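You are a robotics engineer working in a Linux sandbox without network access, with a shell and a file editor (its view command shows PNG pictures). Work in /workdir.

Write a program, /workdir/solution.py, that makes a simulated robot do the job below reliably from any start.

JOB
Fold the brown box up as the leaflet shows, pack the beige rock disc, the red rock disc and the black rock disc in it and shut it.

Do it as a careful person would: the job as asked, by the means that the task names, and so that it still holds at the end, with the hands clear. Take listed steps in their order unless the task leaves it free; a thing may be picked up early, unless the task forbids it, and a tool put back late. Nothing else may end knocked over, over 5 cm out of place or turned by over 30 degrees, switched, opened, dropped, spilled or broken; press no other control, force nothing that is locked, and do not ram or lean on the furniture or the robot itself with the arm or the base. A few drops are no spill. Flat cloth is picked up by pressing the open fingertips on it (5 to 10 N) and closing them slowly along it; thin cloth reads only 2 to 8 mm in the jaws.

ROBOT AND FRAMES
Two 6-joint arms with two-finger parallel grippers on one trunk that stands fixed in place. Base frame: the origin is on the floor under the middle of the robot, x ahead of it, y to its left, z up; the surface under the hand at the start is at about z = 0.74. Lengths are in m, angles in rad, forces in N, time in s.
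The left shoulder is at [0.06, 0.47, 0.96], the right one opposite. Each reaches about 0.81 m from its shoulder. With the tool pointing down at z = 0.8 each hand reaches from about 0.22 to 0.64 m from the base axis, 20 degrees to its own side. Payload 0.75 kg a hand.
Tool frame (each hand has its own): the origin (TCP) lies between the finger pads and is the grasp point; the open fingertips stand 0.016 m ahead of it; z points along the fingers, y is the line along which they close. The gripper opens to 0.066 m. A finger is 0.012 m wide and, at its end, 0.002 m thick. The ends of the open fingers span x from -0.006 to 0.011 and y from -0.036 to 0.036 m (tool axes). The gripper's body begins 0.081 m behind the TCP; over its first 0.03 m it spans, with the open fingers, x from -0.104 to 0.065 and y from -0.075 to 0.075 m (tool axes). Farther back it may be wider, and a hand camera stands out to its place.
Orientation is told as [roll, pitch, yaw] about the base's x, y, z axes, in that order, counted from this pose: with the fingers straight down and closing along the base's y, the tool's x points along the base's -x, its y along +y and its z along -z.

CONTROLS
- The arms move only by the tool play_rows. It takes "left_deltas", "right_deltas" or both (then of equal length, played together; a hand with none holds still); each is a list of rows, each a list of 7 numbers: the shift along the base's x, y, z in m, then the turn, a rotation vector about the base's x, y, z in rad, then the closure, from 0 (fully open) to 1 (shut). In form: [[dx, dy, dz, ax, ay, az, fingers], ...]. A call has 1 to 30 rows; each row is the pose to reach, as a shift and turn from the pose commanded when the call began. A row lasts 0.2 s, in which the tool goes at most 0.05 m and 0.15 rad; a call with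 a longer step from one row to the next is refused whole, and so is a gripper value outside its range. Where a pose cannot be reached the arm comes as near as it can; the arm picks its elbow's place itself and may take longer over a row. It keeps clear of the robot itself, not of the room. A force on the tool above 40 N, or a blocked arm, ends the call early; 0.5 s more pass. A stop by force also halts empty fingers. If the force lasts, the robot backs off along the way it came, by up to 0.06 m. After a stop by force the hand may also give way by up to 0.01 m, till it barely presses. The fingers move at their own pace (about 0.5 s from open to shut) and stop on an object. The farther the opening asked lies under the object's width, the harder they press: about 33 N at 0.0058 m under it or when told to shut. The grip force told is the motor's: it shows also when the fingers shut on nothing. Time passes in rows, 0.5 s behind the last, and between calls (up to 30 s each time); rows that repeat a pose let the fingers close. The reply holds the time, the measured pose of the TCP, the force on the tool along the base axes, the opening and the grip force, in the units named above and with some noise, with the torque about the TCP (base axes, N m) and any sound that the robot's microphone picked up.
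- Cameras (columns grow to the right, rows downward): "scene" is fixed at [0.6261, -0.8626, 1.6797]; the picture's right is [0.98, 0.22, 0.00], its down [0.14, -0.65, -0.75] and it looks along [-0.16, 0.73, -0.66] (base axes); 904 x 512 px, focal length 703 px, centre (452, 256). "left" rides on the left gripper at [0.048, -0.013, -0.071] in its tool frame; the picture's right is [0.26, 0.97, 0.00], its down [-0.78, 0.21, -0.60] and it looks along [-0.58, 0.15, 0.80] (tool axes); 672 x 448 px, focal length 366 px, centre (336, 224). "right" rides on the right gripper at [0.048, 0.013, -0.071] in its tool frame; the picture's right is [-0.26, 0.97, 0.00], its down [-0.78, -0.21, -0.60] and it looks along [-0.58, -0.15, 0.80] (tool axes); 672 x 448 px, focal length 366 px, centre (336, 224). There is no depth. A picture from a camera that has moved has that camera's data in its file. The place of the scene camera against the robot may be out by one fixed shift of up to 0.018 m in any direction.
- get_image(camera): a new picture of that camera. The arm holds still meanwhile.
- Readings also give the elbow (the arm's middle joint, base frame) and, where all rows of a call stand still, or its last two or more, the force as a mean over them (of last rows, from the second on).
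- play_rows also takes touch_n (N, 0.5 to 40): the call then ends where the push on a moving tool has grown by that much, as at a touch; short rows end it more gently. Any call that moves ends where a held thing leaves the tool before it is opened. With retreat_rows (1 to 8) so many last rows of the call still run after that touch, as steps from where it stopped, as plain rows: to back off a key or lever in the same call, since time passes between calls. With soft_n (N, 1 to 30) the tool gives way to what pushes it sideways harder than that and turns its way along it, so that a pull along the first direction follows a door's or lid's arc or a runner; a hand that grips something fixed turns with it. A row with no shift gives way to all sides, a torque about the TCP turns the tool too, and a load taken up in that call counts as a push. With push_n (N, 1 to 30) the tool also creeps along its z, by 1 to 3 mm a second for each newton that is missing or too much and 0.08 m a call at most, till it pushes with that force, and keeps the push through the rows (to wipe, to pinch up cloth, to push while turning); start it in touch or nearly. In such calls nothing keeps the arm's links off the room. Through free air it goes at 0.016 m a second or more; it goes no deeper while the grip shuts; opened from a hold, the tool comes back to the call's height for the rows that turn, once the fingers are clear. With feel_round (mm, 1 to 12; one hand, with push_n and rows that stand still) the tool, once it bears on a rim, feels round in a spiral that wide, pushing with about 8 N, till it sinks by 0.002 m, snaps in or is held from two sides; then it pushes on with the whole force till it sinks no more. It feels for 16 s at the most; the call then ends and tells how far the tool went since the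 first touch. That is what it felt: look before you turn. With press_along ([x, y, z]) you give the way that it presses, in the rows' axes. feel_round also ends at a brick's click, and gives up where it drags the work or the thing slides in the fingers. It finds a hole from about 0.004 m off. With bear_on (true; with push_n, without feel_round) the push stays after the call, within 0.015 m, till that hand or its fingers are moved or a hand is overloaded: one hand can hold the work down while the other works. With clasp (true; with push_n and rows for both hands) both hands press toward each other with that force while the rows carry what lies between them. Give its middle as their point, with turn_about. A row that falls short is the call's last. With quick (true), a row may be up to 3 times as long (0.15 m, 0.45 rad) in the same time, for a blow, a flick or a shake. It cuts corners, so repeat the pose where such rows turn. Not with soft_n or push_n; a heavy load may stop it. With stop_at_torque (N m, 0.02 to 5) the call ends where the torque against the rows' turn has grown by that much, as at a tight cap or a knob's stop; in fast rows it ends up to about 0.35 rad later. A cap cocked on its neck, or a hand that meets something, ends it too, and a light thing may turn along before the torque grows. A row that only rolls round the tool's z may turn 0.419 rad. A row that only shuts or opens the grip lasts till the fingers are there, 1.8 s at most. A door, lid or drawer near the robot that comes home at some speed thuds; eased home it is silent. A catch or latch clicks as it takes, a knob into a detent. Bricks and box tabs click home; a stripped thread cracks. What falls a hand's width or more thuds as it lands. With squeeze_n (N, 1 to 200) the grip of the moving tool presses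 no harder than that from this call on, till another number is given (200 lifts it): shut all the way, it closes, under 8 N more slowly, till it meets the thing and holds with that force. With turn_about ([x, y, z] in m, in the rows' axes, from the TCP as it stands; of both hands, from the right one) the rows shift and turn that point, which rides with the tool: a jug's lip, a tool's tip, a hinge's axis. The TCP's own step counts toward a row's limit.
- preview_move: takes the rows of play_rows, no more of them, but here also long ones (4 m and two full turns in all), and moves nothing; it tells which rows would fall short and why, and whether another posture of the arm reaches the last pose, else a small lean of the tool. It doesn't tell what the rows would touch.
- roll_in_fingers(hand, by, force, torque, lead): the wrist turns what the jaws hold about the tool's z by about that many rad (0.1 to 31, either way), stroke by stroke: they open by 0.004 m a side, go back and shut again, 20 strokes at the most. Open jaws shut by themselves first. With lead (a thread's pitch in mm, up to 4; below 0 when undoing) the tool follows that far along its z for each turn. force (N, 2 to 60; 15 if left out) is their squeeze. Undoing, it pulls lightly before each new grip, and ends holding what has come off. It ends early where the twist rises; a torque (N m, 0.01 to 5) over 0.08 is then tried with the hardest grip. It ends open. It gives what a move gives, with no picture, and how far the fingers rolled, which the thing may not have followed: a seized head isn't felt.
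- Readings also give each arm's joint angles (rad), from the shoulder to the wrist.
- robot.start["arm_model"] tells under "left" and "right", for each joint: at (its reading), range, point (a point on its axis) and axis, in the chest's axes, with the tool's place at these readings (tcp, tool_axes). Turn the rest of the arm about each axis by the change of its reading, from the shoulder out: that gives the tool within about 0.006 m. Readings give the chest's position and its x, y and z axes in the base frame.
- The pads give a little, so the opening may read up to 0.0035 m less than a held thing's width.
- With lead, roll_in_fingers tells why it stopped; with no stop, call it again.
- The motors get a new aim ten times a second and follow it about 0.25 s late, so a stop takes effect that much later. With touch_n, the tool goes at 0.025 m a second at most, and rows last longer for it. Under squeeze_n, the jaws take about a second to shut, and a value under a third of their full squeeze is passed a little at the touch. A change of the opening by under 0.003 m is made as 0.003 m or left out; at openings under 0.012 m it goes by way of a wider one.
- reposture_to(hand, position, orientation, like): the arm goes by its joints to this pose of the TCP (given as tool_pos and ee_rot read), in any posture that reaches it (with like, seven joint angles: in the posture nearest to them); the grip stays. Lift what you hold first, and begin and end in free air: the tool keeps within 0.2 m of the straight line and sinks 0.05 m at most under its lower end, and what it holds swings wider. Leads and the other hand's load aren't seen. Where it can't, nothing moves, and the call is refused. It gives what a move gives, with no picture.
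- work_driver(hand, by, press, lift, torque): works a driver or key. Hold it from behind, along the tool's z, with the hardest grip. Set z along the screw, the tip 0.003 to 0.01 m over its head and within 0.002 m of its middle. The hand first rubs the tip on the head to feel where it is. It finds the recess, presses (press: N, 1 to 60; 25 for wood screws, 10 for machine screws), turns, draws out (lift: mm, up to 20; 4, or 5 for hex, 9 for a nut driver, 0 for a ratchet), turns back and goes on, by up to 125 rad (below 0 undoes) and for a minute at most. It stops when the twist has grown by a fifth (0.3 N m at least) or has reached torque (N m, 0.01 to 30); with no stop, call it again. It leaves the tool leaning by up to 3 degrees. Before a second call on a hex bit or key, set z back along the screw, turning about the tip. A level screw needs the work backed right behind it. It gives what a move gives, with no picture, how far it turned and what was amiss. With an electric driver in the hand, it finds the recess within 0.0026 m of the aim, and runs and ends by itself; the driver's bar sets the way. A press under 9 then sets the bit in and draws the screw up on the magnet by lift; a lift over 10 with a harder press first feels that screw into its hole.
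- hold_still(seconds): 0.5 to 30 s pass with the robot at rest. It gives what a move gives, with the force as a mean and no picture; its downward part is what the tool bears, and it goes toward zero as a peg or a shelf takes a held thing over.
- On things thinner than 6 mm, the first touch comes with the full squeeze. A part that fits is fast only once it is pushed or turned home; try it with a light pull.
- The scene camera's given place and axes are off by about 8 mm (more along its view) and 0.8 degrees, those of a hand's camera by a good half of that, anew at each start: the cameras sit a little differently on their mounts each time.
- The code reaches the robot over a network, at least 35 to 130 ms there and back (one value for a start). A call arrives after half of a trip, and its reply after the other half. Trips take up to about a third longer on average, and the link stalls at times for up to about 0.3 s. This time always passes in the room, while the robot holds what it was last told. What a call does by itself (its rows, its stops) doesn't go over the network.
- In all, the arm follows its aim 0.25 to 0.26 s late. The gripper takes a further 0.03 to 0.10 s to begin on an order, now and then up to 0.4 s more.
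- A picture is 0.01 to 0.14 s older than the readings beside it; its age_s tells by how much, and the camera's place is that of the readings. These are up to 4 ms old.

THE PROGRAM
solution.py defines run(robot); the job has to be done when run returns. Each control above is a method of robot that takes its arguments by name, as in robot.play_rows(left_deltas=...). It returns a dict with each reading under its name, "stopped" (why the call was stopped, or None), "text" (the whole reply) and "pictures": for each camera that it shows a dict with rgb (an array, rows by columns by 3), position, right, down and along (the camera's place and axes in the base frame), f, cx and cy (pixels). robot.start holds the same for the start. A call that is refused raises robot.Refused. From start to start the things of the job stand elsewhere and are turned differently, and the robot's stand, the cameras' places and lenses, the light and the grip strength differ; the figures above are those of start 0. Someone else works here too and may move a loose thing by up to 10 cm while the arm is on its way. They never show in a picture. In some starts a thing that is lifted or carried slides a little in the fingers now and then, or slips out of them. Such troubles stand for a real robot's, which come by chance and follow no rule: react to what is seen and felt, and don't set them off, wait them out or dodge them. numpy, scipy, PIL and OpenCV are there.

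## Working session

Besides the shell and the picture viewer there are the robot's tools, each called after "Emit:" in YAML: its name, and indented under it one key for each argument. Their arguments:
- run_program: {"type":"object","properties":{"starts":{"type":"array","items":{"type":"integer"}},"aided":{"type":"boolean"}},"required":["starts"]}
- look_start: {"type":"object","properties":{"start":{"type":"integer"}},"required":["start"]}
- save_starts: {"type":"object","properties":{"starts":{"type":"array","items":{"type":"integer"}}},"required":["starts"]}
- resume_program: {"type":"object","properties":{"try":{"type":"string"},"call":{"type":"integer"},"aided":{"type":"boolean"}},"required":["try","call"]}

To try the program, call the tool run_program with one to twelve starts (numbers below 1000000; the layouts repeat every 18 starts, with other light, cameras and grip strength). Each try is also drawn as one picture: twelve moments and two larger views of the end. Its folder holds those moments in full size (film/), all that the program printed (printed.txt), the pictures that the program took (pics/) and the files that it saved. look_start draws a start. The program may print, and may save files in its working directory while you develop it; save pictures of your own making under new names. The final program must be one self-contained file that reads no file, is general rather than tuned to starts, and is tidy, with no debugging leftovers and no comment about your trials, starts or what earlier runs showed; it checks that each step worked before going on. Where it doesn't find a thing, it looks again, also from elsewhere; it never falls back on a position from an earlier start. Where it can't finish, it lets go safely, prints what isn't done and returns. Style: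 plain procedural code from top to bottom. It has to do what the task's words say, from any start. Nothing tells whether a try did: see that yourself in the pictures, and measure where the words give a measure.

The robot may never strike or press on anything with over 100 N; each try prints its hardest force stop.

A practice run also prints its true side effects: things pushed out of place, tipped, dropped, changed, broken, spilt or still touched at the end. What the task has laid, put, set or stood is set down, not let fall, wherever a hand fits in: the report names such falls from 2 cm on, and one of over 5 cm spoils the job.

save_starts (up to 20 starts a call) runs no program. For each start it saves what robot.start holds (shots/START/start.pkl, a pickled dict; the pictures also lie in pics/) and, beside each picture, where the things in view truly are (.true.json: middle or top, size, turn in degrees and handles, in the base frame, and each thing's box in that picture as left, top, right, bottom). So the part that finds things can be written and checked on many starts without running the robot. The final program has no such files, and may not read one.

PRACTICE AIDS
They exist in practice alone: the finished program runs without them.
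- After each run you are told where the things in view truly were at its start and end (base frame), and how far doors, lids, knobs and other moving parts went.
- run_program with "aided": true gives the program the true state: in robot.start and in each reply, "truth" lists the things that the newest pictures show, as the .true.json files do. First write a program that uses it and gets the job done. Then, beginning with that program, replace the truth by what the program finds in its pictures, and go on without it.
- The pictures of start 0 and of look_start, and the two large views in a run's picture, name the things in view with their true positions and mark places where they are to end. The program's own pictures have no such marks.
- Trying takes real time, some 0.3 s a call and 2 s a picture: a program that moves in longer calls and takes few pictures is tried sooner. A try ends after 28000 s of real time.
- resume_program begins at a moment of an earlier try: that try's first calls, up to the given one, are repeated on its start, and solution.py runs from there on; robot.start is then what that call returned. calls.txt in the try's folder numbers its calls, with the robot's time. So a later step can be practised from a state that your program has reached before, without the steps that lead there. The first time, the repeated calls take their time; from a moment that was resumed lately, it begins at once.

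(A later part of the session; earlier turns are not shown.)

```bash
cd /workdir; ls; ls dev; wc -l dev/*.py; cat solution.py
```

```text
dev
last.sh
pics
runs
shots
solution.py
start0
v
__pycache__
boxm.py
kin.py
lay.pkl
lib.py
ops.py
pnp.pkl
rect.py
t1.py
t2.py
t20.py
t21.py
t3.py
t30.py
t31.py
t32.py
t4.py
t5.py
t6.py
t7.py
t8.py
t9.py
  116 dev/boxm.py
   33 dev/kin.py
  267 dev/lib.py
  173 dev/ops.py
   17 dev/rect.py
   14 dev/t1.py
   26 dev/t2.py
   19 dev/t20.py
   22 dev/t21.py
   34 dev/t3.py
   25 dev/t30.py
   14 dev/t31.py
   10 dev/t32.py
   23 dev/t4.py
   31 dev/t5.py
    5 dev/t6.py
   24 dev/t7.py
   22 dev/t8.py
    7 dev/t9.py
  882 total
import sys; sys.path.insert(0,'/workdir/dev')
from ops import *
def job():
    unhold('left',False); prefold(); hold('left',[-0.015,0.026],-80,25,0.04,20,None); print(angles()); save('pre')
    trace('right',ROLL2,(3,4,5,6,8,9,10,11,12,13,14),0.045,squeeze_n=20)
    save('rolled')
def run(robot):
    start(robot,'/workdir/runs/032_start17/held.pkl'); guarded(job)
```

```bash
cd /workdir; cat dev/lib.py
```

```text
import pickle, os
from boxm import *
from scipy.optimize import least_squares
np.set_printoptions(precision=4,suppress=True,linewidth=200)
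HANDS=('left','right'); SIDE={'left':1,'right':-1}
TIP=np.array([0.003,0,0.016]); OPEN=0.066
FRIC=np.array([2,13.5,5.5,2.5,2.5,2])*1e-3
GIVE=np.array([0,3,1.8,12,6,70])*1e-3
def sag(h,q):
    p,R,P,A=fk(ARM[h],q); t=np.zeros(6)
    for j,m,c in [(1,0.79,P[1]*0.3+P[2]*0.7),(2,0.32,P[2]*.45+P[3]*.55),(3,0.41,P[3]*.5+P[4]*.5),(4,0.115,P[4]+R[:,2]*0.047),(5,0.6,P[4]+R[:,2]*0.11-R[:,0]*0.01)]:
        t[:j+1]+=(np.cross(c-P[:j+1],[0,0,-9.81*m])*A[:j+1]).sum(1)
    return t*GIVE
S=dict(); LOG=[]
def Rx(a): return rodr([1,0,0],a)
def Ry(a): return rodr([0,1,0],a)
def Rz(a): return rodr([0,0,1],a)
def wrap(a): return (a+np.pi)%(2*np.pi)-np.pi
def aik(h,p,R,near=None):
    s=SIDE[h]; w=p-0.1998*R[:,2]-[0.06,0.47*s,0.96]; L1,L2,b=0.30586,0.2999,np.arctan2(0.0596,0.3)
    az=np.arctan2(w[1],w[0]); r=np.hypot(w[0],w[1]); d=np.linalg.norm(w); dd=np.clip(d,0.05,L1+L2-1e-4)
    q2=np.pi/2-np.arctan2(w[2],r)-np.arccos((L1**2+dd**2-L2**2)/(2*L1*dd))-b
    q3=np.pi-np.arccos((L1**2+L2**2-dd**2)/(2*L1*L2))+b
    M=(Rz(az)@Ry(q2+q3-np.pi/2)).T@R@ARM[h]['R'].T
    q5=np.arccos(np.clip(M[0,0],-1,1)); a4=np.arctan2(M[1,0],-M[2,0]); a6=np.arctan2(M[0,1],M[0,2])
    q=np.array([-s*az,q2,q3,-s*a4,q5,-s*a6]); alt=np.r_[q[:3],wrap(q[3]+np.pi),-q5,wrap(q[5]+np.pi)]
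    if near is not None and np.abs(alt-near).sum()<np.abs(q-near).sum(): q=alt
    rg=ARM[h]['rng']
    return q,min((q-rg[:,0]).min(),(rg[:,1]-q).min(),(L1+L2-d)*10)
def start(robot,state=None):
    S.update(robot=robot,r=robot.start,n=0)
    if state and os.path.exists(state): S.update(pickle.load(open(state,'rb')))
    else:
        S.update(cal={h:np.zeros(12) for h in HANDS},scene=np.zeros(6),ang={},box=None,grip={h:0. for h in HANDS},
          cmd={h:(np.array(robot.start[h+'_tool_pos']),R0.copy()) for h in HANDS},bias={h:np.zeros(6) for h in HANDS},last=robot.start)
        S['aim']={h:tool(h) for h in HANDS}; S['dir']={h:np.zeros(6) for h in HANDS}
        S['cmd']={h:(fk(ARM[h],joints(h)-sag(h,joints(h)))[0],R0.copy()) for h in HANDS}
def save(name):
    S['last']={k:v for k,v in S['last'].items() if k!='pictures'}
    pickle.dump({k:v for k,v in S.items() if k not in('robot','r')},open(name+'.pkl','wb')); print('SAVED',name,'t',S['last']['t'],'calls',S['n'])
def joints(h,r=None):
    r=r or S['last']; return np.array(r[h+'_joint angles'])[J6]
def tool(h,q=None,cal=None):
    cal=S['cal'][h] if cal is None else cal
    return fk(ARM[h],(joints(h) if q is None else q)+cal[:6])[:2]
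def call(name,**kw):
    r=getattr(S['robot'],name)(**kw); S['n']+=1
    if 't' in r and 'left_tool_pos' in r: S['last']=r
    return r
def picture(c):
    r=call('get_image',camera=c); pic=r['pictures'][c]; pic['name']=c; pic['truth']=r.get('truth')
    if c!='scene':
        pic['q']=joints(c); p,R,_,_=fk(ARM[c],pic['q']); c0=camof(pic); pic['mount']=(R.T@(c0[0]-p),R.T@c0[1])
    return pic
def camera(pic,cal=None):
    c=pic['name']
    if c=='scene':
        x=S['scene'] if cal is None else cal; c0=camof(pic); return c0[0]+x[:3],expm(x[3:])@c0[1]
    x=S['cal'][c] if cal is None else cal; p,R=tool(c,pic['q'],x)
    return p+R@(pic['mount'][0]+x[6:9]),R@expm(x[9:12])@pic['mount'][1]
# ---- motion
def between(a,b,step,turn=0.09):
    d=b[0]-a[0]; w=logm(b[1]@a[1].T); n=int(max(1,np.ceil(np.linalg.norm(d)/step),np.ceil(np.linalg.norm(w)/turn)))
    return [(a[0]+d*k/n,expm(w*k/n)@a[1]) for k in range(1,n+1)]
def play(paths,grips=None,ff=1.0,**kw):
    """paths: hand -> list of true TCP poses, one for each row"""
    n=max(len(p) for p in paths.values()); plan={}
    for h,path in paths.items():
        path=list(path)+[path[-1]]*(n-len(path)); q0=aik(h,*S['aim'][h],joints(h))[0]; out=[]
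        g=(grips or {}).get(h,S['grip'][h]); g=[g]*n if np.isscalar(g) else list(g)+[g[-1]]*(n-len(g))
        for T,gk in zip(path,g):
            q,room=aik(h,*T,q0)
            if room<0: print('!! out of reach',h,T[0],q,room)
            S['dir'][h]=np.clip(S['dir'][h]+(q-q0)/0.003,-1,1); q0=q
            out.append((fk(ARM[h],q-S['cal'][h][:6]-sag(h,q)+S['bias'][h]+ff*FRIC*S['dir'][h])[:2],gk,T))
        plan[h]=out
    for i in range(0,n,30):
        rows={}
        for h,out in plan.items():
            p0,Ra=S['cmd'][h]; rows[h+'_deltas']=[[*map(float,C[0]-p0),*map(float,logm(C[1]@Ra.T)),float(g)] for C,g,_ in out[i:i+30]]
        r=call('play_rows',**rows,**kw)
        for h,out in plan.items(): S['cmd'][h],S['grip'][h],S['aim'][h]=out[:i+30][-1]
        if not r['stopped']:
            for h in HANDS: LOG.append((h,aik(h,*S['cmd'][h],joints(h))[0],joints(h),np.r_[r[h+'_ft_force'],r[h+'_torque']],S['dir'][h].copy(),S.get('tag',''),np.array(r[h+'_tool_pos'])))
        extra=[l for l in r['text'].split('\n') if not l.startswith(('t:','left_','right_','chest','left joints','right joints','stops so far','stopped in'))]
        if r['stopped'] or extra: print('  >>',r['stopped'],extra)
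        if r['stopped']:
            for h in plan: S['cmd'][h]=fk(ARM[h],joints(h))[:2]; S['aim'][h]=tool(h)
            break
    return r
def go(h,T,grip=None,step=0.035,**kw):
    path=between(S['aim'][h],T,step)
    return play({h:path+[T]*1},None if grip is None else {h:grip},**kw)
def err(h):
    p,R=tool(h); return p-S['aim'][h][0]
def qerr(h): return aik(h,*S['aim'][h],joints(h))[0]-S['cal'][h][:6]-joints(h)
def learn(h,gain=0.5):
    S['bias'][h]=S['bias'][h]+gain*np.clip(qerr(h),-0.02,0.02)
def settle(h,tol=0.0012,n=3):
    for k in range(n):
        if np.linalg.norm(err(h))<tol: break
        e=qerr(h); d=S['dir'][h]; new=np.where(abs(e)>0.002,np.sign(e),d)
        S['bias'][h]=S['bias'][h]+0.7*np.where(new*d>0,e,0.5*e); S['dir'][h]=new
        play({h:[S['aim'][h]]*2})
    return err(h)
# ---- box frame
def B(p):
    b=S['box']; return Rz(b[2])@np.asarray(p,float)+[b[0],b[1],0.74]
def toB(p):
    b=S['box']; return Rz(-b[2])@(p-[b[0],b[1],0.74])
def dirB(v): return Rz(S['box'][2])@np.asarray(v,float)
def axes(z,y):
    z=unit(z); y=unit(np.asarray(y,float)-z*np.dot(y,z)); return np.c_[np.cross(y,z),y,z]
def lean(az,tilt):
    a,t=np.radians([az,tilt]); return np.array([np.cos(a)*np.sin(t),np.sin(a)*np.sin(t),-np.cos(t)])
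def hdir(az): a=np.radians(az); return np.array([np.cos(a),np.sin(a),0])
def at(p,R,y=0):
    """pose with the fingertip (at tool y) on the box point p; R in box axes"""
    Rw=Rz(S['box'][2])@R; return B(p)-Rw@(TIP+[0,y,0]),Rw
def tipB(h,y=0):
    p,R=tool(h); return toB(p+R@(TIP+[0,y,0]))
def true_state(pic,show=True):
    out={}
    for t in pic['truth'] or []:
        if 'now' in t: out[t['name'][10:]]=t['now']
        if t['name']=='brown box': out['box']=t['centre']+[t['yaw'],t['tilt']]
    if show: print('   truth',{k:v for k,v in out.items() if k=='box' or abs(v)>0.5})
    return out
# ---- calibration
def calibrate(pics):
    F=frames(S['box'],{}); obs=[]; b0=np.array(S['box'])
    for pic in pics:
        cam,O,res,H=pnp(pic,coarse(pic,camera(pic),F),F)
        if H is None or len(O)<60 or np.median(abs(res))>0.5: print('bad view',pic['name'],len(O)); continue
        C=np.linalg.inv(H)*1.0+np.diag([0.0004**2]*3+[0.0015**2]*3)
        obs.append((pic,cam,np.linalg.cholesky(np.linalg.inv(C)).T))
    sig=np.r_[[0.03,0.015,0.02,0.05,0.03,0.04,.004,.004,.004,.007,.007,.002]*2,[.02]*3,[.015]*3,1,1,1]
    def res(x):
        Q=Rz(x[32]); o=np.r_[b0[:2],0]; out=[]
        for pic,cam,W in obs:
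            c=camera(pic,{'left':x[:12],'right':x[12:24],'scene':x[24:30]}[pic['name']])
            out.append(W@np.r_[Q.T@(c[0]-o-[x[30],x[31],0])+o-cam[0],logm(Q.T@c[1]@cam[1].T)])
        return np.r_[np.concatenate(out),x/sig]
    x=least_squares(res,np.zeros(33),loss='soft_l1',f_scale=2,x_scale=sig).x
    S['cal']={'left':x[:12],'right':x[12:24]}; S['scene']=x[24:30]; S['box']=b0+x[30:]
    print('calibrated',len(obs),'rms',np.sqrt(np.mean(res(x)[:-33]**2)),'box',S['box'][:2],np.degrees(S['box'][2]))
    for h in HANDS: S['aim'][h]=fk(ARM[h],aik(h,*S['aim'][h],joints(h))[0]+S['cal'][h][:6])[:2]; print(h,np.degrees(x[:6] if h=='left' else x[12:18]))
PARK={'left':np.array([0.33,0.36,1.05]),'right':np.array([0.35,-0.36,1.05])}
def path_ok(h,a,b,q):
    for T in between(a,b,0.03):
        q,room=aik(h,*T,q)
        if room<0.08 or q[4]<0.25: return None
    return q
def survey(nv=8):
    play({h:between(S['aim'][h],(PARK[h],R0),0.035) for h in HANDS})
    pics=[picture('scene')]; b=true_state(pics[0])['box']; S['box']=np.array([b[0],b[1],np.radians(b[3])])
    rng=np.random.default_rng(1); c=B([0,0,0]); Y=dirB([0,1,0])
    for h in HANDS:
        n=0; s=SIDE[h]; cam=np.array([0.048,-0.013*s,-0.071]); look=unit(unit([-0.577,0.153*s,0.802])-0.2*np.array([-.776,.205*s,-.596]))
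        while n<nv:
            R=Rz(rng.uniform(-1.2,1.2)+(0.2 if s>0 else 0.9))@rpy([rng.uniform(-.6,.6),rng.uniform(-.4,.7),0])
            p=c+Y*rng.uniform(0,0.1)-R@look*rng.uniform(0.2,0.32)-R@cam
            if p[2]<0.82 or p[0]<0.25 or (p-R[:,2]*0.12)[0]<0.28 or (p-c)@Y>0.15 or (p-R[:,2]*0.15-c)@Y>0.15: continue
            if path_ok(h,S['aim'][h],(p,R),joints(h)) is None: continue
            go(h,(p,R)); e0=err(h); pics.append(picture(h)); n+=1
            print(h,'err',e0*1e3,S['bias'][h]*1e3); learn(h,0.35)
        go(h,(PARK[h],R0))
    calibrate(pics)
def truebox(pic):
    """box pose from truth pivots (finer than the rounded yaw)"""
    T={t['name']:t for t in pic['truth']}; A=[];Bv=[]
    for n,p in (('brown box',(0,0)),('brown box right side',(.0965,0)),('brown box left side',(-.0965,0)),('brown box front wall',(0,-.0615)),('brown box back wall',(0,.0615))):
        if n in T: A.append(p); Bv.append(T[n].get('pivot',T[n]['centre'])[:2])
    A=np.array(A);Bv=np.array(Bv); a=A-A.mean(0); b=Bv-Bv.mean(0)
    y=np.arctan2((a[:,0]*b[:,1]-a[:,1]*b[:,0]).sum(),(a*b).sum()) if len(A)>2 else np.radians(T['brown box']['yaw'])
    return np.r_[Bv.mean(0)-Rz(y)[:2,:2]@A.mean(0),y]
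def show(h,tag='',cam='scene',y=0,upd=False):
    st=''
    if cam:
        pic=picture(cam); st=true_state(pic,False); st={k:v for k,v in st.items() if k=='box' or abs(v)>0.5}
        if upd: S['box']=truebox(pic)+S.get('boxoff',0)
    print(S['n'],tag,h[0],'tip',np.round(tipB(h,y)*1e3,1),'err',np.round(Rz(-S['box'][2])@err(h)*1e3,1),'F',np.round(Rz(-S['box'][2])@S['last'][h+'_ft_force'],1),st)
    return st
# ---- motion, second version: rows carry a grip and a force
STIFF=np.array([57,265,227,50,55,25.])
TH=0.0026
def Step(T,grip=None,F=None,y=0): return dict(T=T,grip=grip,F=F,y=y)

class Trouble(Exception): pass
def _hull():
    pts=[(sx*(0.008+0.022*k),sy*(0.021+0.029*k),0.095*k) for k in np.linspace(0,1,9) for sx in (1,-1) for sy in (1,-1)]
    pts+=[(sx*0.018,y,d) for d in (0.092,0.116) for sx in (1,-1) for y in (-0.072,-0.036,0,0.036,0.072)]
    pts+=[(-0.103,y,d) for y in (-0.024,0.024) for d in (0.124,0.15)]+[(0.054,y,d) for y in (-0.02,0.02) for d in (0.094,0.12)]
    P=np.array(pts); return np.c_[P[:,:2],0.016-P[:,2]]
HULL=_hull()
BALLS=np.array([(0,s*.033,0.003,0.004) for s in (1,-1)]+[(0,s*.036,.03,.013) for s in (1,-1)]+[(x,s*.04,.062,.015) for s in (1,-1) for x in (-.013,.013)]
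  +[(x,y,.11,.018) for x in (-.012,.012) for y in (-.06,-.02,.02,.06)]+[(-.085,0,.135,.036),(-.05,0,.15,.025),(.05,0,.10,.022),(0,0,.15,.036),(0,0,.18,.04),(0,0,.216,.045)])
def balls(h,T):
    q=aik(h,*T)[0]; P=fk(ARM[h],q)[2]; k=np.array([[.25],[.5],[.75],[1]])
    return np.vstack([T[0]+np.c_[BALLS[:,:2],0.016-BALLS[:,2]]@T[1].T,P[4]+(P[2]-P[4])*k]),np.r_[BALLS[:,3],[0.04]*4]
def gap(TL,TR):
    (a,ra),(b,rb)=balls('left',TL),balls('right',TR)
    return (np.linalg.norm(a[:,None]-b,axis=2)-ra[:,None]-rb).min()
OTHER={'left':'right','right':'left'}
def room(h,T): return min(rooms(h,T))
def rooms(h,T):
    """smallest reserve of a pose, 1 = enough"""
    q,lim=aik(h,*T); P=T[0]+HULL@T[1].T; dz=np.maximum(np.maximum(0.780-P[:,2],P[:,2]-0.837),0)
    plate=(P[:,0]+5*dz-0.1766).min()
    return (lim/0.06,(q[4]-0.12)/0.15,(plate-0.002)/0.012,(2.7-abs(q[3]))/0.3,gap(*[T,S['aim'][OTHER[h]]][::SIDE[h]])/0.025)
def drive(paths,**kw):
    n=max(len(p) for p in paths.values()); plan={h:[] for h in paths}; prev={h:S['cmd'][h] for h in paths}
    S.setdefault('spring',{}); g=dict(S['grip']); qn={h:aik(h,*S['aim'][h])[0] for h in paths}
    for k in range(n):
        C={}
        for h,path in paths.items():
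            s=path[min(k,len(path)-1)]; s=s if isinstance(s,dict) else Step(s)
            q,lim=aik(h,*s['T'])
            if lim<0 or abs(q-qn[h]).max()>1.2: raise Trouble('out of reach %s %s %s %s'%(h,s['T'][0],q,qn[h]))
            qs=q.copy()
            if s['F'] is not None:
                p,R,P,A=fk(ARM[h],q); qs+=jac(p+R@(TIP+[0,s['y'],0]),P,A)[:3].T@s['F']/STIFF
            S['dir'][h]=np.clip(S['dir'][h]+(qs-S['spring'].get(h,qn[h]))/0.003,-1,1); S['spring'][h]=qs; qn[h]=q
            C[h]=fk(ARM[h],qs-S['cal'][h][:6]-sag(h,q)+S['bias'][h]+FRIC*S['dir'][h])[:2]
            if s['grip'] is not None: g[h]=s['grip']
            S['aim'][h]=s['T']
        m=max(len(between(prev[h],C[h],0.048,0.145)) for h in paths)
        for h in paths:
            d=C[h][0]-prev[h][0]; w=logm(C[h][1]@prev[h][1].T)
            plan[h]+=[((prev[h][0]+d*i/m,expm(w*i/m)@prev[h][1]),g[h]) for i in range(1,m+1)]; prev[h]=C[h]
    n=len(next(iter(plan.values())))
    for i in range(0,n,30):
        rows={}
        for h,out in plan.items():
            p0,Ra=S['cmd'][h]; rows[h+'_deltas']=[[*map(float,C[0]-p0),*map(float,logm(C[1]@Ra.T)),float(np.clip(gk,0,1))] for C,gk in out[i:i+30]]
        r=call('play_rows',**rows,**kw)
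        for h,out in plan.items():
            S['cmd'][h],S['grip'][h]=out[:i+30][-1]
            if not r['stopped']: LOG.append((h,aik(h,*S['cmd'][h],joints(h))[0],joints(h),np.r_[r[h+'_ft_force'],r[h+'_torque']],S['dir'][h].copy()))
        extra=[l for l in r['text'].split('\n') if not l.startswith(('t:','left_','right_','chest','left joints','right joints','stops so far','stopped in'))]
        if r['stopped'] or extra: print('  >>',r['stopped'],extra)
        if r['stopped']:
            for h in plan: S['cmd'][h]=fk(ARM[h],joints(h)-sag(h,joints(h)))[:2]; S['aim'][h]=tool(h); S['spring'].pop(h)
        if r['stopped'] or 'out of reach' in r['text'] or min(joints(h)[4] for h in plan)<0: raise Trouble('stopped')
    return r
def move(h,T,grip=None,step=0.035,F=None,y=0,**kw):
    return drive({h:[Step(t,grip,F,y) for t in between(S['aim'][h],T,step)+[T]]},**kw)
def route(h,T,high):
    a=S['aim'][h]; up=lambda T:(np.r_[T[0][:2],max(T[0][2],0.74+high)],T[1]); A,Z=up(a),up(T)
    qa,qz=aik(h,*A)[0],aik(h,*Z)[0]; n=int(max(np.linalg.norm(Z[0]-A[0])/0.04,abs(qz-qa).max()/0.14))+1; mid=[]
    for k in np.linspace(0,1,n+1)[1:-1]:
        p,R=fk(ARM[h],qa+(qz-qa)*k)[:2]; mid.append((np.r_[p[:2],max(p[2],A[0][2]+(Z[0][2]-A[0][2])*k)],R))
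    return between(a,A,0.03)+mid+[Z]+between(Z,T,0.025)+[T]
def travel(h,T,grip=None,high=0.09):
    path=route(h,T,high); return drive({h:[Step(t,grip if k>2 else None) for k,t in enumerate(path)]},squeeze_n=200)
def trim(h,tol=0.0012,n=3):
    for k in range(n):
        if np.linalg.norm(err(h))<tol: break
        e=np.clip(qerr(h),-0.02,0.02); d=S['dir'][h]; new=np.where(abs(e)>0.002,np.sign(e),d)
        S['bias'][h]=S['bias'][h]+0.7*np.where(new*d>0,e,0.5*e); S['dir'][h]=new
        drive({h:[S['aim'][h]]*2})
    return err(h)
def sync(h):
    p,R=S['cmd'][h]; call('reposture_to',hand=h,position=list(map(float,p)),orientation=list(map(float,Rot.from_matrix(R@R0.T).as_euler('xyz'))))
def width(h): return S['last'][h+'_grip_width']
def tilt_of(h):
    y=tool(h)[1][:,1]; return np.degrees(np.arcsin(y[2]))
```

```bash
cd /workdir; cat dev/ops.py
```

```text
from lib import *
UP=np.array([0,0,1.])
CREASE={'left':([-0.0965,0,0],[-1,0,0],0.0433),'right':([0.0965,0,0],[1,0,0],0.0433),
 'left wing':([-0.092,0.173,0],[-1,0,0],0.0349),'right wing':([0.092,0.173,0],[1,0,0],0.0349),
 'flap':([0,0.218,0],[0,1,0],0.0345),'inner':([0.0,-0.1055,0],[0,-1,0],0.0473)}
def plane_pose(c,x,z,t,y,s,psi=0):
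    """fingertip (tool offset y outward) at x outside the crease and z over the table; t: lean inward"""
    hinge,out=np.array(c[0],float),np.array(c[1],float); t=np.radians(t)
    u=out*np.cos(t)+UP*np.sin(t); zz=out*np.sin(t)-UP*np.cos(t)
    R=rodr(u,np.radians(psi))@axes(zz,s*u)
    return at(hinge+out*x+UP*z,R,s*y)
def angles(cam='scene'):
    pic=picture(cam); st=true_state(pic,False)
    if any(t['name']=='brown box' for t in pic['truth']): S['box']=truebox(pic)
    old=S.setdefault('true',{}); new={k:v for k,v in st.items() if k!='box' and abs(v-old.get(k,0))>0.7}; old.update(new)
    return new
def rep(h,tag,c=None,s=1,cam=None):
    w=width(h); st=angles(cam) if cam else ''
    f=(lambda p:np.array([(p-np.array(c[0]))@np.array(c[1]),p[2]])*1e3) if c else (lambda p:p*1e3)
    print(S['n'],tag,'in',f(tipB(h,-s*w/2)).round(1),'out',f(tipB(h,s*w/2)).round(1),'w %.1f/%.0fN'%(w*1e3,S['last'][h+'_finger_force']),'t %.1f'%(s*tilt_of(h)),'F',(Rz(-S['box'][2])@S['last'][h+'_ft_force']).round(0),(qerr(h)*1e3).round(0),st)


def best(h,options,poses,cost=lambda o:0):
    def score(o):
        Ts=poses(*o); q=np.array([aik(h,*T)[0] for T in Ts])
        return min(1,min(room(h,T) for T in Ts))*3-cost(o)-0.05*abs(q[:,5]).max()-3*(abs(np.diff(q,axis=0)).max()>2)
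    o=max(options,key=score); r=min(room(h,T) for T in poses(*o))
    if r<0: raise Trouble('no room %s %.1f'%(o,r))
    return o
def edge_of(L,d):
    th=np.radians(d); return np.array([L*np.cos(th)+HALF*np.sin(th),L*np.sin(th)-HALF*np.cos(th)-HALF])
def pinch_path(L,a,th0,goal,tmax=37):
    """(angle, lean, opening) along one stroke"""
    hgt=max(edge_of(L,th0)[1],0); out=[]
    def stick(d):
        e=edge_of(L,d)+[a,0]; return np.degrees(np.arctan2(e[1],e[0])-np.arcsin(min(1,hgt/np.linalg.norm(e))))
    through=th0>15 and stick(tmax+57)<tmax
    for d in np.arange(th0,goal+0.1,0.5):
        t=min(tmax,max(stick(d),tmax*(d-th0)/max(105-th0,25))) if through else stick(d)
        if t>tmax: break
        e=edge_of(L,d)+[a,0]; u=np.array([np.cos(np.radians(t)),np.sin(np.radians(t))]); n=np.array([np.sin(np.radians(d)),-np.cos(np.radians(d))])
        if e@u<0.003: break
        out.append((d,t,e@u if d<90+t else (a*n[0]-HALF*n[1]+HALF)/(u@n)))
    return np.array(out)
def thin(path,dt=2.6,dw=0.0015):
    keep=[path[0]]
    for p in path[1:-1]:
        if abs(p[1]-keep[-1][1])>min(dt,0.8+0.4*len(keep)) or abs(p[2]-keep[-1][2])>dw: keep.append(p)
    return np.array(keep+[path[-1]])
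def pinch(h,name,th0,goal,N=20,hold=2,H1=10):
    c=CREASE[name]; L=c[2]; flat=th0<6; a=min(0.061-edge_of(L,th0)[0],L+0.004,0.040 if name=='inner' else 1); t0=-3. if flat else 1.
    P=lambda t,w,z=TH,s=1,psi=0:plane_pose(c,-a-0.001,z,t,-(w/2+(0.002 if t>0 else 0.001)),s,psi)
    s,psi=best(h,[(s,psi) for s in (1,-1) for psi in range(-25,26,5)],lambda s,psi:[P(t,0.06,TH,s,psi) for t in (-3,12,24,31,37)],lambda o:0.03*abs(o[1]))
    z0=TH+0.003*abs(np.sin(np.radians(psi)))
    Q=lambda t,w,z=z0:P(t,w,z,s,psi); y=lambda w:-s*w/2
    travel(h,Q(t0,OPEN,0.012+L*np.sin(np.radians(th0))),0,0.07); learn(h); trim(h)
    F=np.array([0,0,-N]); T=Q(t0,OPEN); w0=a+edge_of(L,th0)[0]
    drive({h:[Step(t) for t in between(S['aim'][h],T,0.004)]+[Step(T,0,F*k,y(OPEN)) for k in (0.3,0.6,1,1)]})
    got=S['last'][h+'_ft_force'][2]; F=F*np.clip(1+0.8*(22-got)/N,0.4,1.5)
    drive({h:[Step(Q(t0,w0),1-(w0-0.008)/OPEN,F,y(w0))]*6},squeeze_n=H1 if flat else 5)
    dw=np.clip(width(h)-w0+(0.0015 if flat else 0.0007),-0.005,0.004); path=thin(pinch_path(L,a+dw,th0,goal)); through=path[-1,0]>100
    print(name,'from',th0,'a %.1f%+.1f'%(a*1e3,dw*1e3),'s',s,'psi',psi,'N',got,'end',path[-1])
    row=lambda th,t,w,under,k=1:Step(Q(t,min(w,OPEN)),1-min(w-under,OPEN)/OPEN,F*k,y(w))
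    if through: drive({h:[row(*p,0.001) for p in path]+[row(*path[-1],0.002)]*hold},squeeze_n=11)
    else: drive({h:[row(*p,0.006) for p in path]+[row(*path[-1],0.006)]*hold},squeeze_n=H1 if flat else 5)
    rep(h,'top',c,s,'scene')
    rest=0.6*(path[-1,0]-12); back=[p for p in path[::-1] if p[0]>rest-4][::2]
    dw=np.clip(width(h)-path[-1,2],-0.006,0.003)+0.002; t,w=back[-1][1:]
    drive({h:[Step(S['aim'][h],None,F*0.4,y(path[-1,2]))]*2+[row(th,t,w+dw,0,0.4) for th,t,w in back]+[row(0,t,w+dw+k*0.004,0,0.2) for k in (1,2,3)]})
    p,R=S['aim'][h]; move(h,(p+UP*0.05,R),step=0.015); st=angles(); print('   rest',st)
    return st
def carry(h,name,th,pose,Y=0.0):
    c=CREASE[name]; c=(np.array(c[0])+[0,Y,0],c[1],c[2]); a=np.radians(th); r=c[2]-0.022; b0=S['box'].copy()
    def G(s,psi,k=0,r=r):
        S['box']=b0+(pose-b0)*k; T=plane_pose(c,r*np.cos(a),HALF+0.001+r*np.sin(a),th-90,0,s,psi); S['box']=b0; return T
    s,psi=best(h,[(s,psi) for s in (1,-1) for psi in range(-30,31,10)],lambda s,psi:[G(s,psi,k) for k in (0,.5,1)],lambda o:0.02*abs(o[1]))
    travel(h,G(s,psi,0,0.06),0.55); learn(h); move(h,G(s,psi),step=0.015); drive({h:[Step(G(s,psi),1)]*4},squeeze_n=20)
    rows=[G(s,psi,k) for k in np.linspace(0,1,int(np.linalg.norm((pose-b0)*[1,1,0.15])/0.008)+2)]
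    drive({h:rows+rows[-1:]}); drive({h:[Step(rows[-1],0.55)]*3}); move(h,G(s,psi,1,0.08),step=0.02)
    st=angles(); print('carried',S['box']-pose,st)
TRUE={'left':'left side','right':'right side','left wing':'left lid wing','right wing':'right lid wing','flap':'lid flap','inner':'inner wall'}
def fold(h,name,goal,want,tries=4,th=0):
    for k in range(tries):
        pinch(h,name,th,goal); st=S['true']; th=st.get(TRUE[name],0)+(st.get('wall top',0) if name=='inner' else 0)
        if th>want: break
    return th
def guarded(f):
    try: f()
    except Trouble as e: print('TROUBLE',e)
    pickle.dump(LOG,open('log.pkl','wb'))

def panel_frame(name,ang):
    R,t=frames([0,0,0],{k:np.radians(v) for k,v in ang.items()})[name]; return R,t-[0,0,0.74]
def ear(h,side,end,goal=168,th0=0):
    name=side+' '+end+' ear'; sx=1 if side=='right' else -1; sy=1 if end=='back' else -1; a0=S['true'][side+' side']
    def G(th,s,l,up=0.0):
        A=a0+(87-a0)*min(1,max(th,0)/40); p=panel_frame(name,{side:A,name:th}); p=p[0]@[sx*(0.0965+0.024),sy*(0.0583+0.031),0]+p[1]+UP*up
        R=panel_frame(name,{side:88,name:th})[0]
        return at(p,axes(R@[-sx*np.cos(l),sy*np.sin(l),0],s*R[:,2]))
    s,l=best(h,[(s,np.radians(l)) for s in (1,-1) for l in (-10,0,10,20)],lambda s,l:[G(th0,s,l,0.04)]+[G(t,s,l) for t in np.linspace(th0,goal,6)],lambda o:abs(o[1]))
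    travel(h,G(th0,s,l,0.035),0.5); learn(h); move(h,G(th0,s,l),step=0.012); trim(h); drive({h:[Step(G(th0,s,l),1)]*4},squeeze_n=16); b0=S['box'].copy()
    drive({h:[Step(G(t,s,l),1) for t in [th0,*np.linspace(th0,goal,22),goal]]})
    rep(h,name+' s%d l%.1f'%(s,l),cam='left'); d=S['box']-b0; print('   moved',d*[1e3,1e3,57.3]); S['box']=b0
    rest=0.6*(goal-16); drive({h:[Step(G(t,s,l),1) for t in np.linspace(goal,rest,10)]+[G(rest,s,l)]})
    drive({h:[Step(G(rest,s,l),0.65)]*3}); move(h,G(rest,s,l,0.06),step=0.02); print('   rest',angles('left'))
def hold(h,p,az,tilt,w=0.05,N=12,s=None):
    def P(s,z=0): return at(np.r_[p,TH+z],axes(lean(az,tilt),s*hdir(az+90)))
    (s,)=best(h,[(1,),(-1,)] if s is None else [(s,)],lambda s:[P(s),P(s,0.05)])
    travel(h,P(s,0.012),1-w/OPEN); learn(h); trim(h); T=P(s)
    drive({h:[Step(t) for t in between(S['aim'][h],T,0.004)]+[Step(T,None,-UP*N*k) for k in (0.3,0.6,1,1)]}); rep(h,'hold s%d'%s)
def unhold(h,park=True):
    p,R=S['aim'][h]; drive({h:[Step((p,R))]*2+between((p,R),(p+UP*0.08,R),0.015)})
    if park: travel(h,(PARK[h],R0),0)
HOME=np.array([0.345,0.135,np.radians(-35)])
def yz_pose(X,y,z,t,w,s,psi=0):
    """upper fingertip at (y,z) mm, leaning t degrees toward the front, opening w mm"""
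    R=axes(lean(90,t),s*np.array([0,np.cos(np.radians(t)),np.sin(np.radians(t))]))
    return at([X,y*1e-3,z*1e-3],rodr(s*R[:,1],np.radians(psi))@R,s*w*0.5e-3)
def dense(way,d=4.,dt=2.5):
    way=np.array(way,float); out=[]
    for a,b in zip(way[:-1],way[1:]):
        n=int(max(np.linalg.norm((b-a)[:2])/d,abs(b[2]-a[2])/dt,abs(b[3]-a[3])/6))+1; out+=[a+(b-a)*k/n for k in range(1,n+1)]
    return out
def yzrep(h,s,tag='',cam='scene'):
    w=width(h); st=angles(cam) if cam else ''
    print(S['n'],tag,'up',(tipB(h,s*w/2)*1e3).round(1),'low',(tipB(h,-s*w/2)*1e3).round(1),'w %.1f/%.0fN'%(w*1e3,S['last'][h+'_finger_force']),'t %.1f'%(s*tilt_of(h)),'F',(Rz(-S['box'][2])@S['last'][h+'_ft_force']).round(0),st)
def drag(pose,h='left',N=14):
    b0=S['box'].copy()
    def G(az,tilt,k,z=0):
        S['box']=b0+(pose-b0)*k; T=at([-0.111,0.172,TH+z],rodr(hdir(az),np.radians(tilt))@axes(-UP,hdir(az))); S['box']=b0; return T
    o=best(h,[(az,t) for az in (90,270) for t in (-15,0,15)],lambda *o:[G(*o,k) for k in (0,.5,1)],lambda o:0.03*abs(o[1]))
    travel(h,G(*o,0,0.012),0); learn(h); trim(h); F=-UP*N; T=G(*o,0)
    rows=[Step(G(*o,k),0,F) for k in np.linspace(0,1,int(np.linalg.norm((pose-b0)*[1,1,0.2])/0.006)+2)]
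    drive({h:[Step(t) for t in between(S['aim'][h],T,0.004)]+[Step(T,0,F*k) for k in (0.3,0.6,1)]+rows+rows[-1:]}); rep(h,'drag')
    drive({h:[Step(G(*o,1))]*2+[G(*o,1,z) for z in (0.01,0.03,0.06)]}); angles(); print('dragged',o,S['box']-pose)
def sweep(h,name,th0,goal=166,into=0.002):
    c=CREASE[name]; L=c[2]; e0=edge_of(L,th0)+[0,TH]; z0=max(0.002,e0[1]-0.02); r0=min(z0+0.85*(L-e0[1]),L-0.014)
    def tip(th):
        a=np.radians(th)
        if th<90: e=edge_of(L,th)+[0,TH]; return e[0]-into*(90-th)/(90-th0),z0+(r0-z0)*(e[1]-e0[1])/(L+HALF-e0[1])
        r=r0+(L-0.011-r0)*(th-90)/(goal-90); return r*np.cos(a)+HALF*np.sin(a),HALF+r*np.sin(a)-HALF*np.cos(a)
    P=lambda p,s,psi:plane_pose(c,p[0],p[1]+0.003*abs(np.sin(np.radians(psi))),0,OPEN/2,s,psi)
    first=(e0[0]+0.008,z0); rest=0.6*(goal-14)
    s,psi=best(h,[(s,psi) for s in (1,-1) for psi in range(-25,26,5)],lambda s,psi:[P(p,s,psi) for p in (first,(first[0],0.06),tip(90),tip(goal))],lambda o:0.03*abs(o[1]))
    travel(h,P((first[0],z0+0.01),s,psi),0); learn(h); trim(h); b0=S['box'].copy()
    rows=[first,(e0[0]+0.003,z0)]+[tip(t) for t in np.linspace(th0,goal,26)]+[tip(goal)]*2
    drive({h:[P(p,s,psi) for p in rows]}); rep(h,'swept',c,s,'scene'); print('   moved',(S['box']-b0)*[1e3,1e3,57.3]); S['box']=b0
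    x,z=tip(rest)
    drive({h:[P(p,s,psi) for p in [tip(t) for t in np.linspace(goal,rest,14)]+[(x+0.004,z),(x+0.009,z),(x+0.012,z+0.02),(x+0.012,z+0.045)]]}); print('   rest',angles())
def trace(h,way,cuts,X=0.04,s=1,psi=20,cam='scene',**kw):
    i=0
    for j in cuts:
        rows=[Step(yz_pose(X,*p,s,psi),1-p[3]/66) for p in dense(way[i:j+1])]; i=j
        drive({h:rows+rows[-1:]},**kw); yzrep(h,s,np.round(way[j]),cam)
def prefold(goal=100,X=0.045):
    h='right'; hold('left',[-0.012,-0.078],-90,36,0.0,20,None)
    arc=lambda D,r:(-105-r*np.cos(np.radians(D))-1.3*np.sin(np.radians(D)),1.3+r*np.sin(np.radians(D))-1.3*np.cos(np.radians(D)),45,0)
    way=[(-165,8,45,0),(-160,2,45,0),(-150,2,45,0),(-143,9,45,0),(-133,19,45,0)]+[arc(D,r) for D,r in ((55,32),(70,31),(85,30),(goal,30))]
    back=[arc(D,29) for D in (80,60,42)]+[(-135,18,45,0)]
    travel(h,yz_pose(X,*way[0],1,20),1); learn(h); trim(h)
    trace(h,way+back,(8,12),X,squeeze_n=20); unhold('left',False)
ROLL2=[(-135,18,45,0),(-122,19,45,0),(-112,24,45,0),(-105,31,45,0),(-94,42,45,0),(-77,49,45,0),(-63,51,42,0),(-62,51,40,32),(-54,47.5,40,28),(-44,45,33,31),(-34,40,24,34),(-32,31,15,33.5),(-37,22,10,28),(-45,17,8,19.5),(-54,15,8,8)]
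def brace(h='left',w=0.044,t=7,N=20,Y=0.026):
    """inner fingertip on the floor, outer pad against the left side"""
    c=(np.array([-0.0965,Y,0]),[-1,0,0]); tr=np.radians(t); x=HALF-0.0015+(0.044-TH)*np.tan(tr)-w/np.cos(tr)
    P=lambda s,psi,z=0,w2=w:plane_pose(c,x,TH+z,t,-w2/2,s,psi)
    s,psi=best(h,[(s,psi) for s in (1,-1) for psi in (-10,-5,5,10) if dirB([0,1,0])@P(s,psi)[1][:,2]<0],lambda s,psi:[P(s,psi),P(s,psi,0.05,OPEN)],lambda o:-0.01*abs(o[1])+(dirB([0,1,0])@P(*o)[1][:,0]>0))
    travel(h,P(s,psi,0.012,OPEN),0); learn(h); trim(h); F=-UP*N; T=P(s,psi,0,OPEN)
    drive({h:[Step(t) for t in between(S['aim'][h],T,0.004)]+[Step(T,0,F*k,-s*OPEN/2) for k in (0.3,0.6,1,1)]})
    def close():
        drive({h:[Step(P(s,psi,0,v),1-v/OPEN,F,-s*v/2) for v in [*np.linspace(OPEN,w,6),w]]},squeeze_n=200); rep(h,'brace s%d psi%d'%(s,psi),c,s,'scene')
    return close
ROLL=[(-165,8,45,0),(-160,2,45,0),(-150,2,45,0),(-143,10,45,0),(-134,22,45,0),(-127,37,45,0),(-116,50,45,0),(-104,61,45,0),(-89,69,45,0),(-72,74,45,0),(-54,75,43,0),(-38,73,42,0),(-37,72,42,46),(-30,66,45,52),(-25,54,36,49),(-24,44,26,45),(-28,32,16,38),(-35,22,10,30),(-45,17,8,19.5),(-54,15,8,8)]
```

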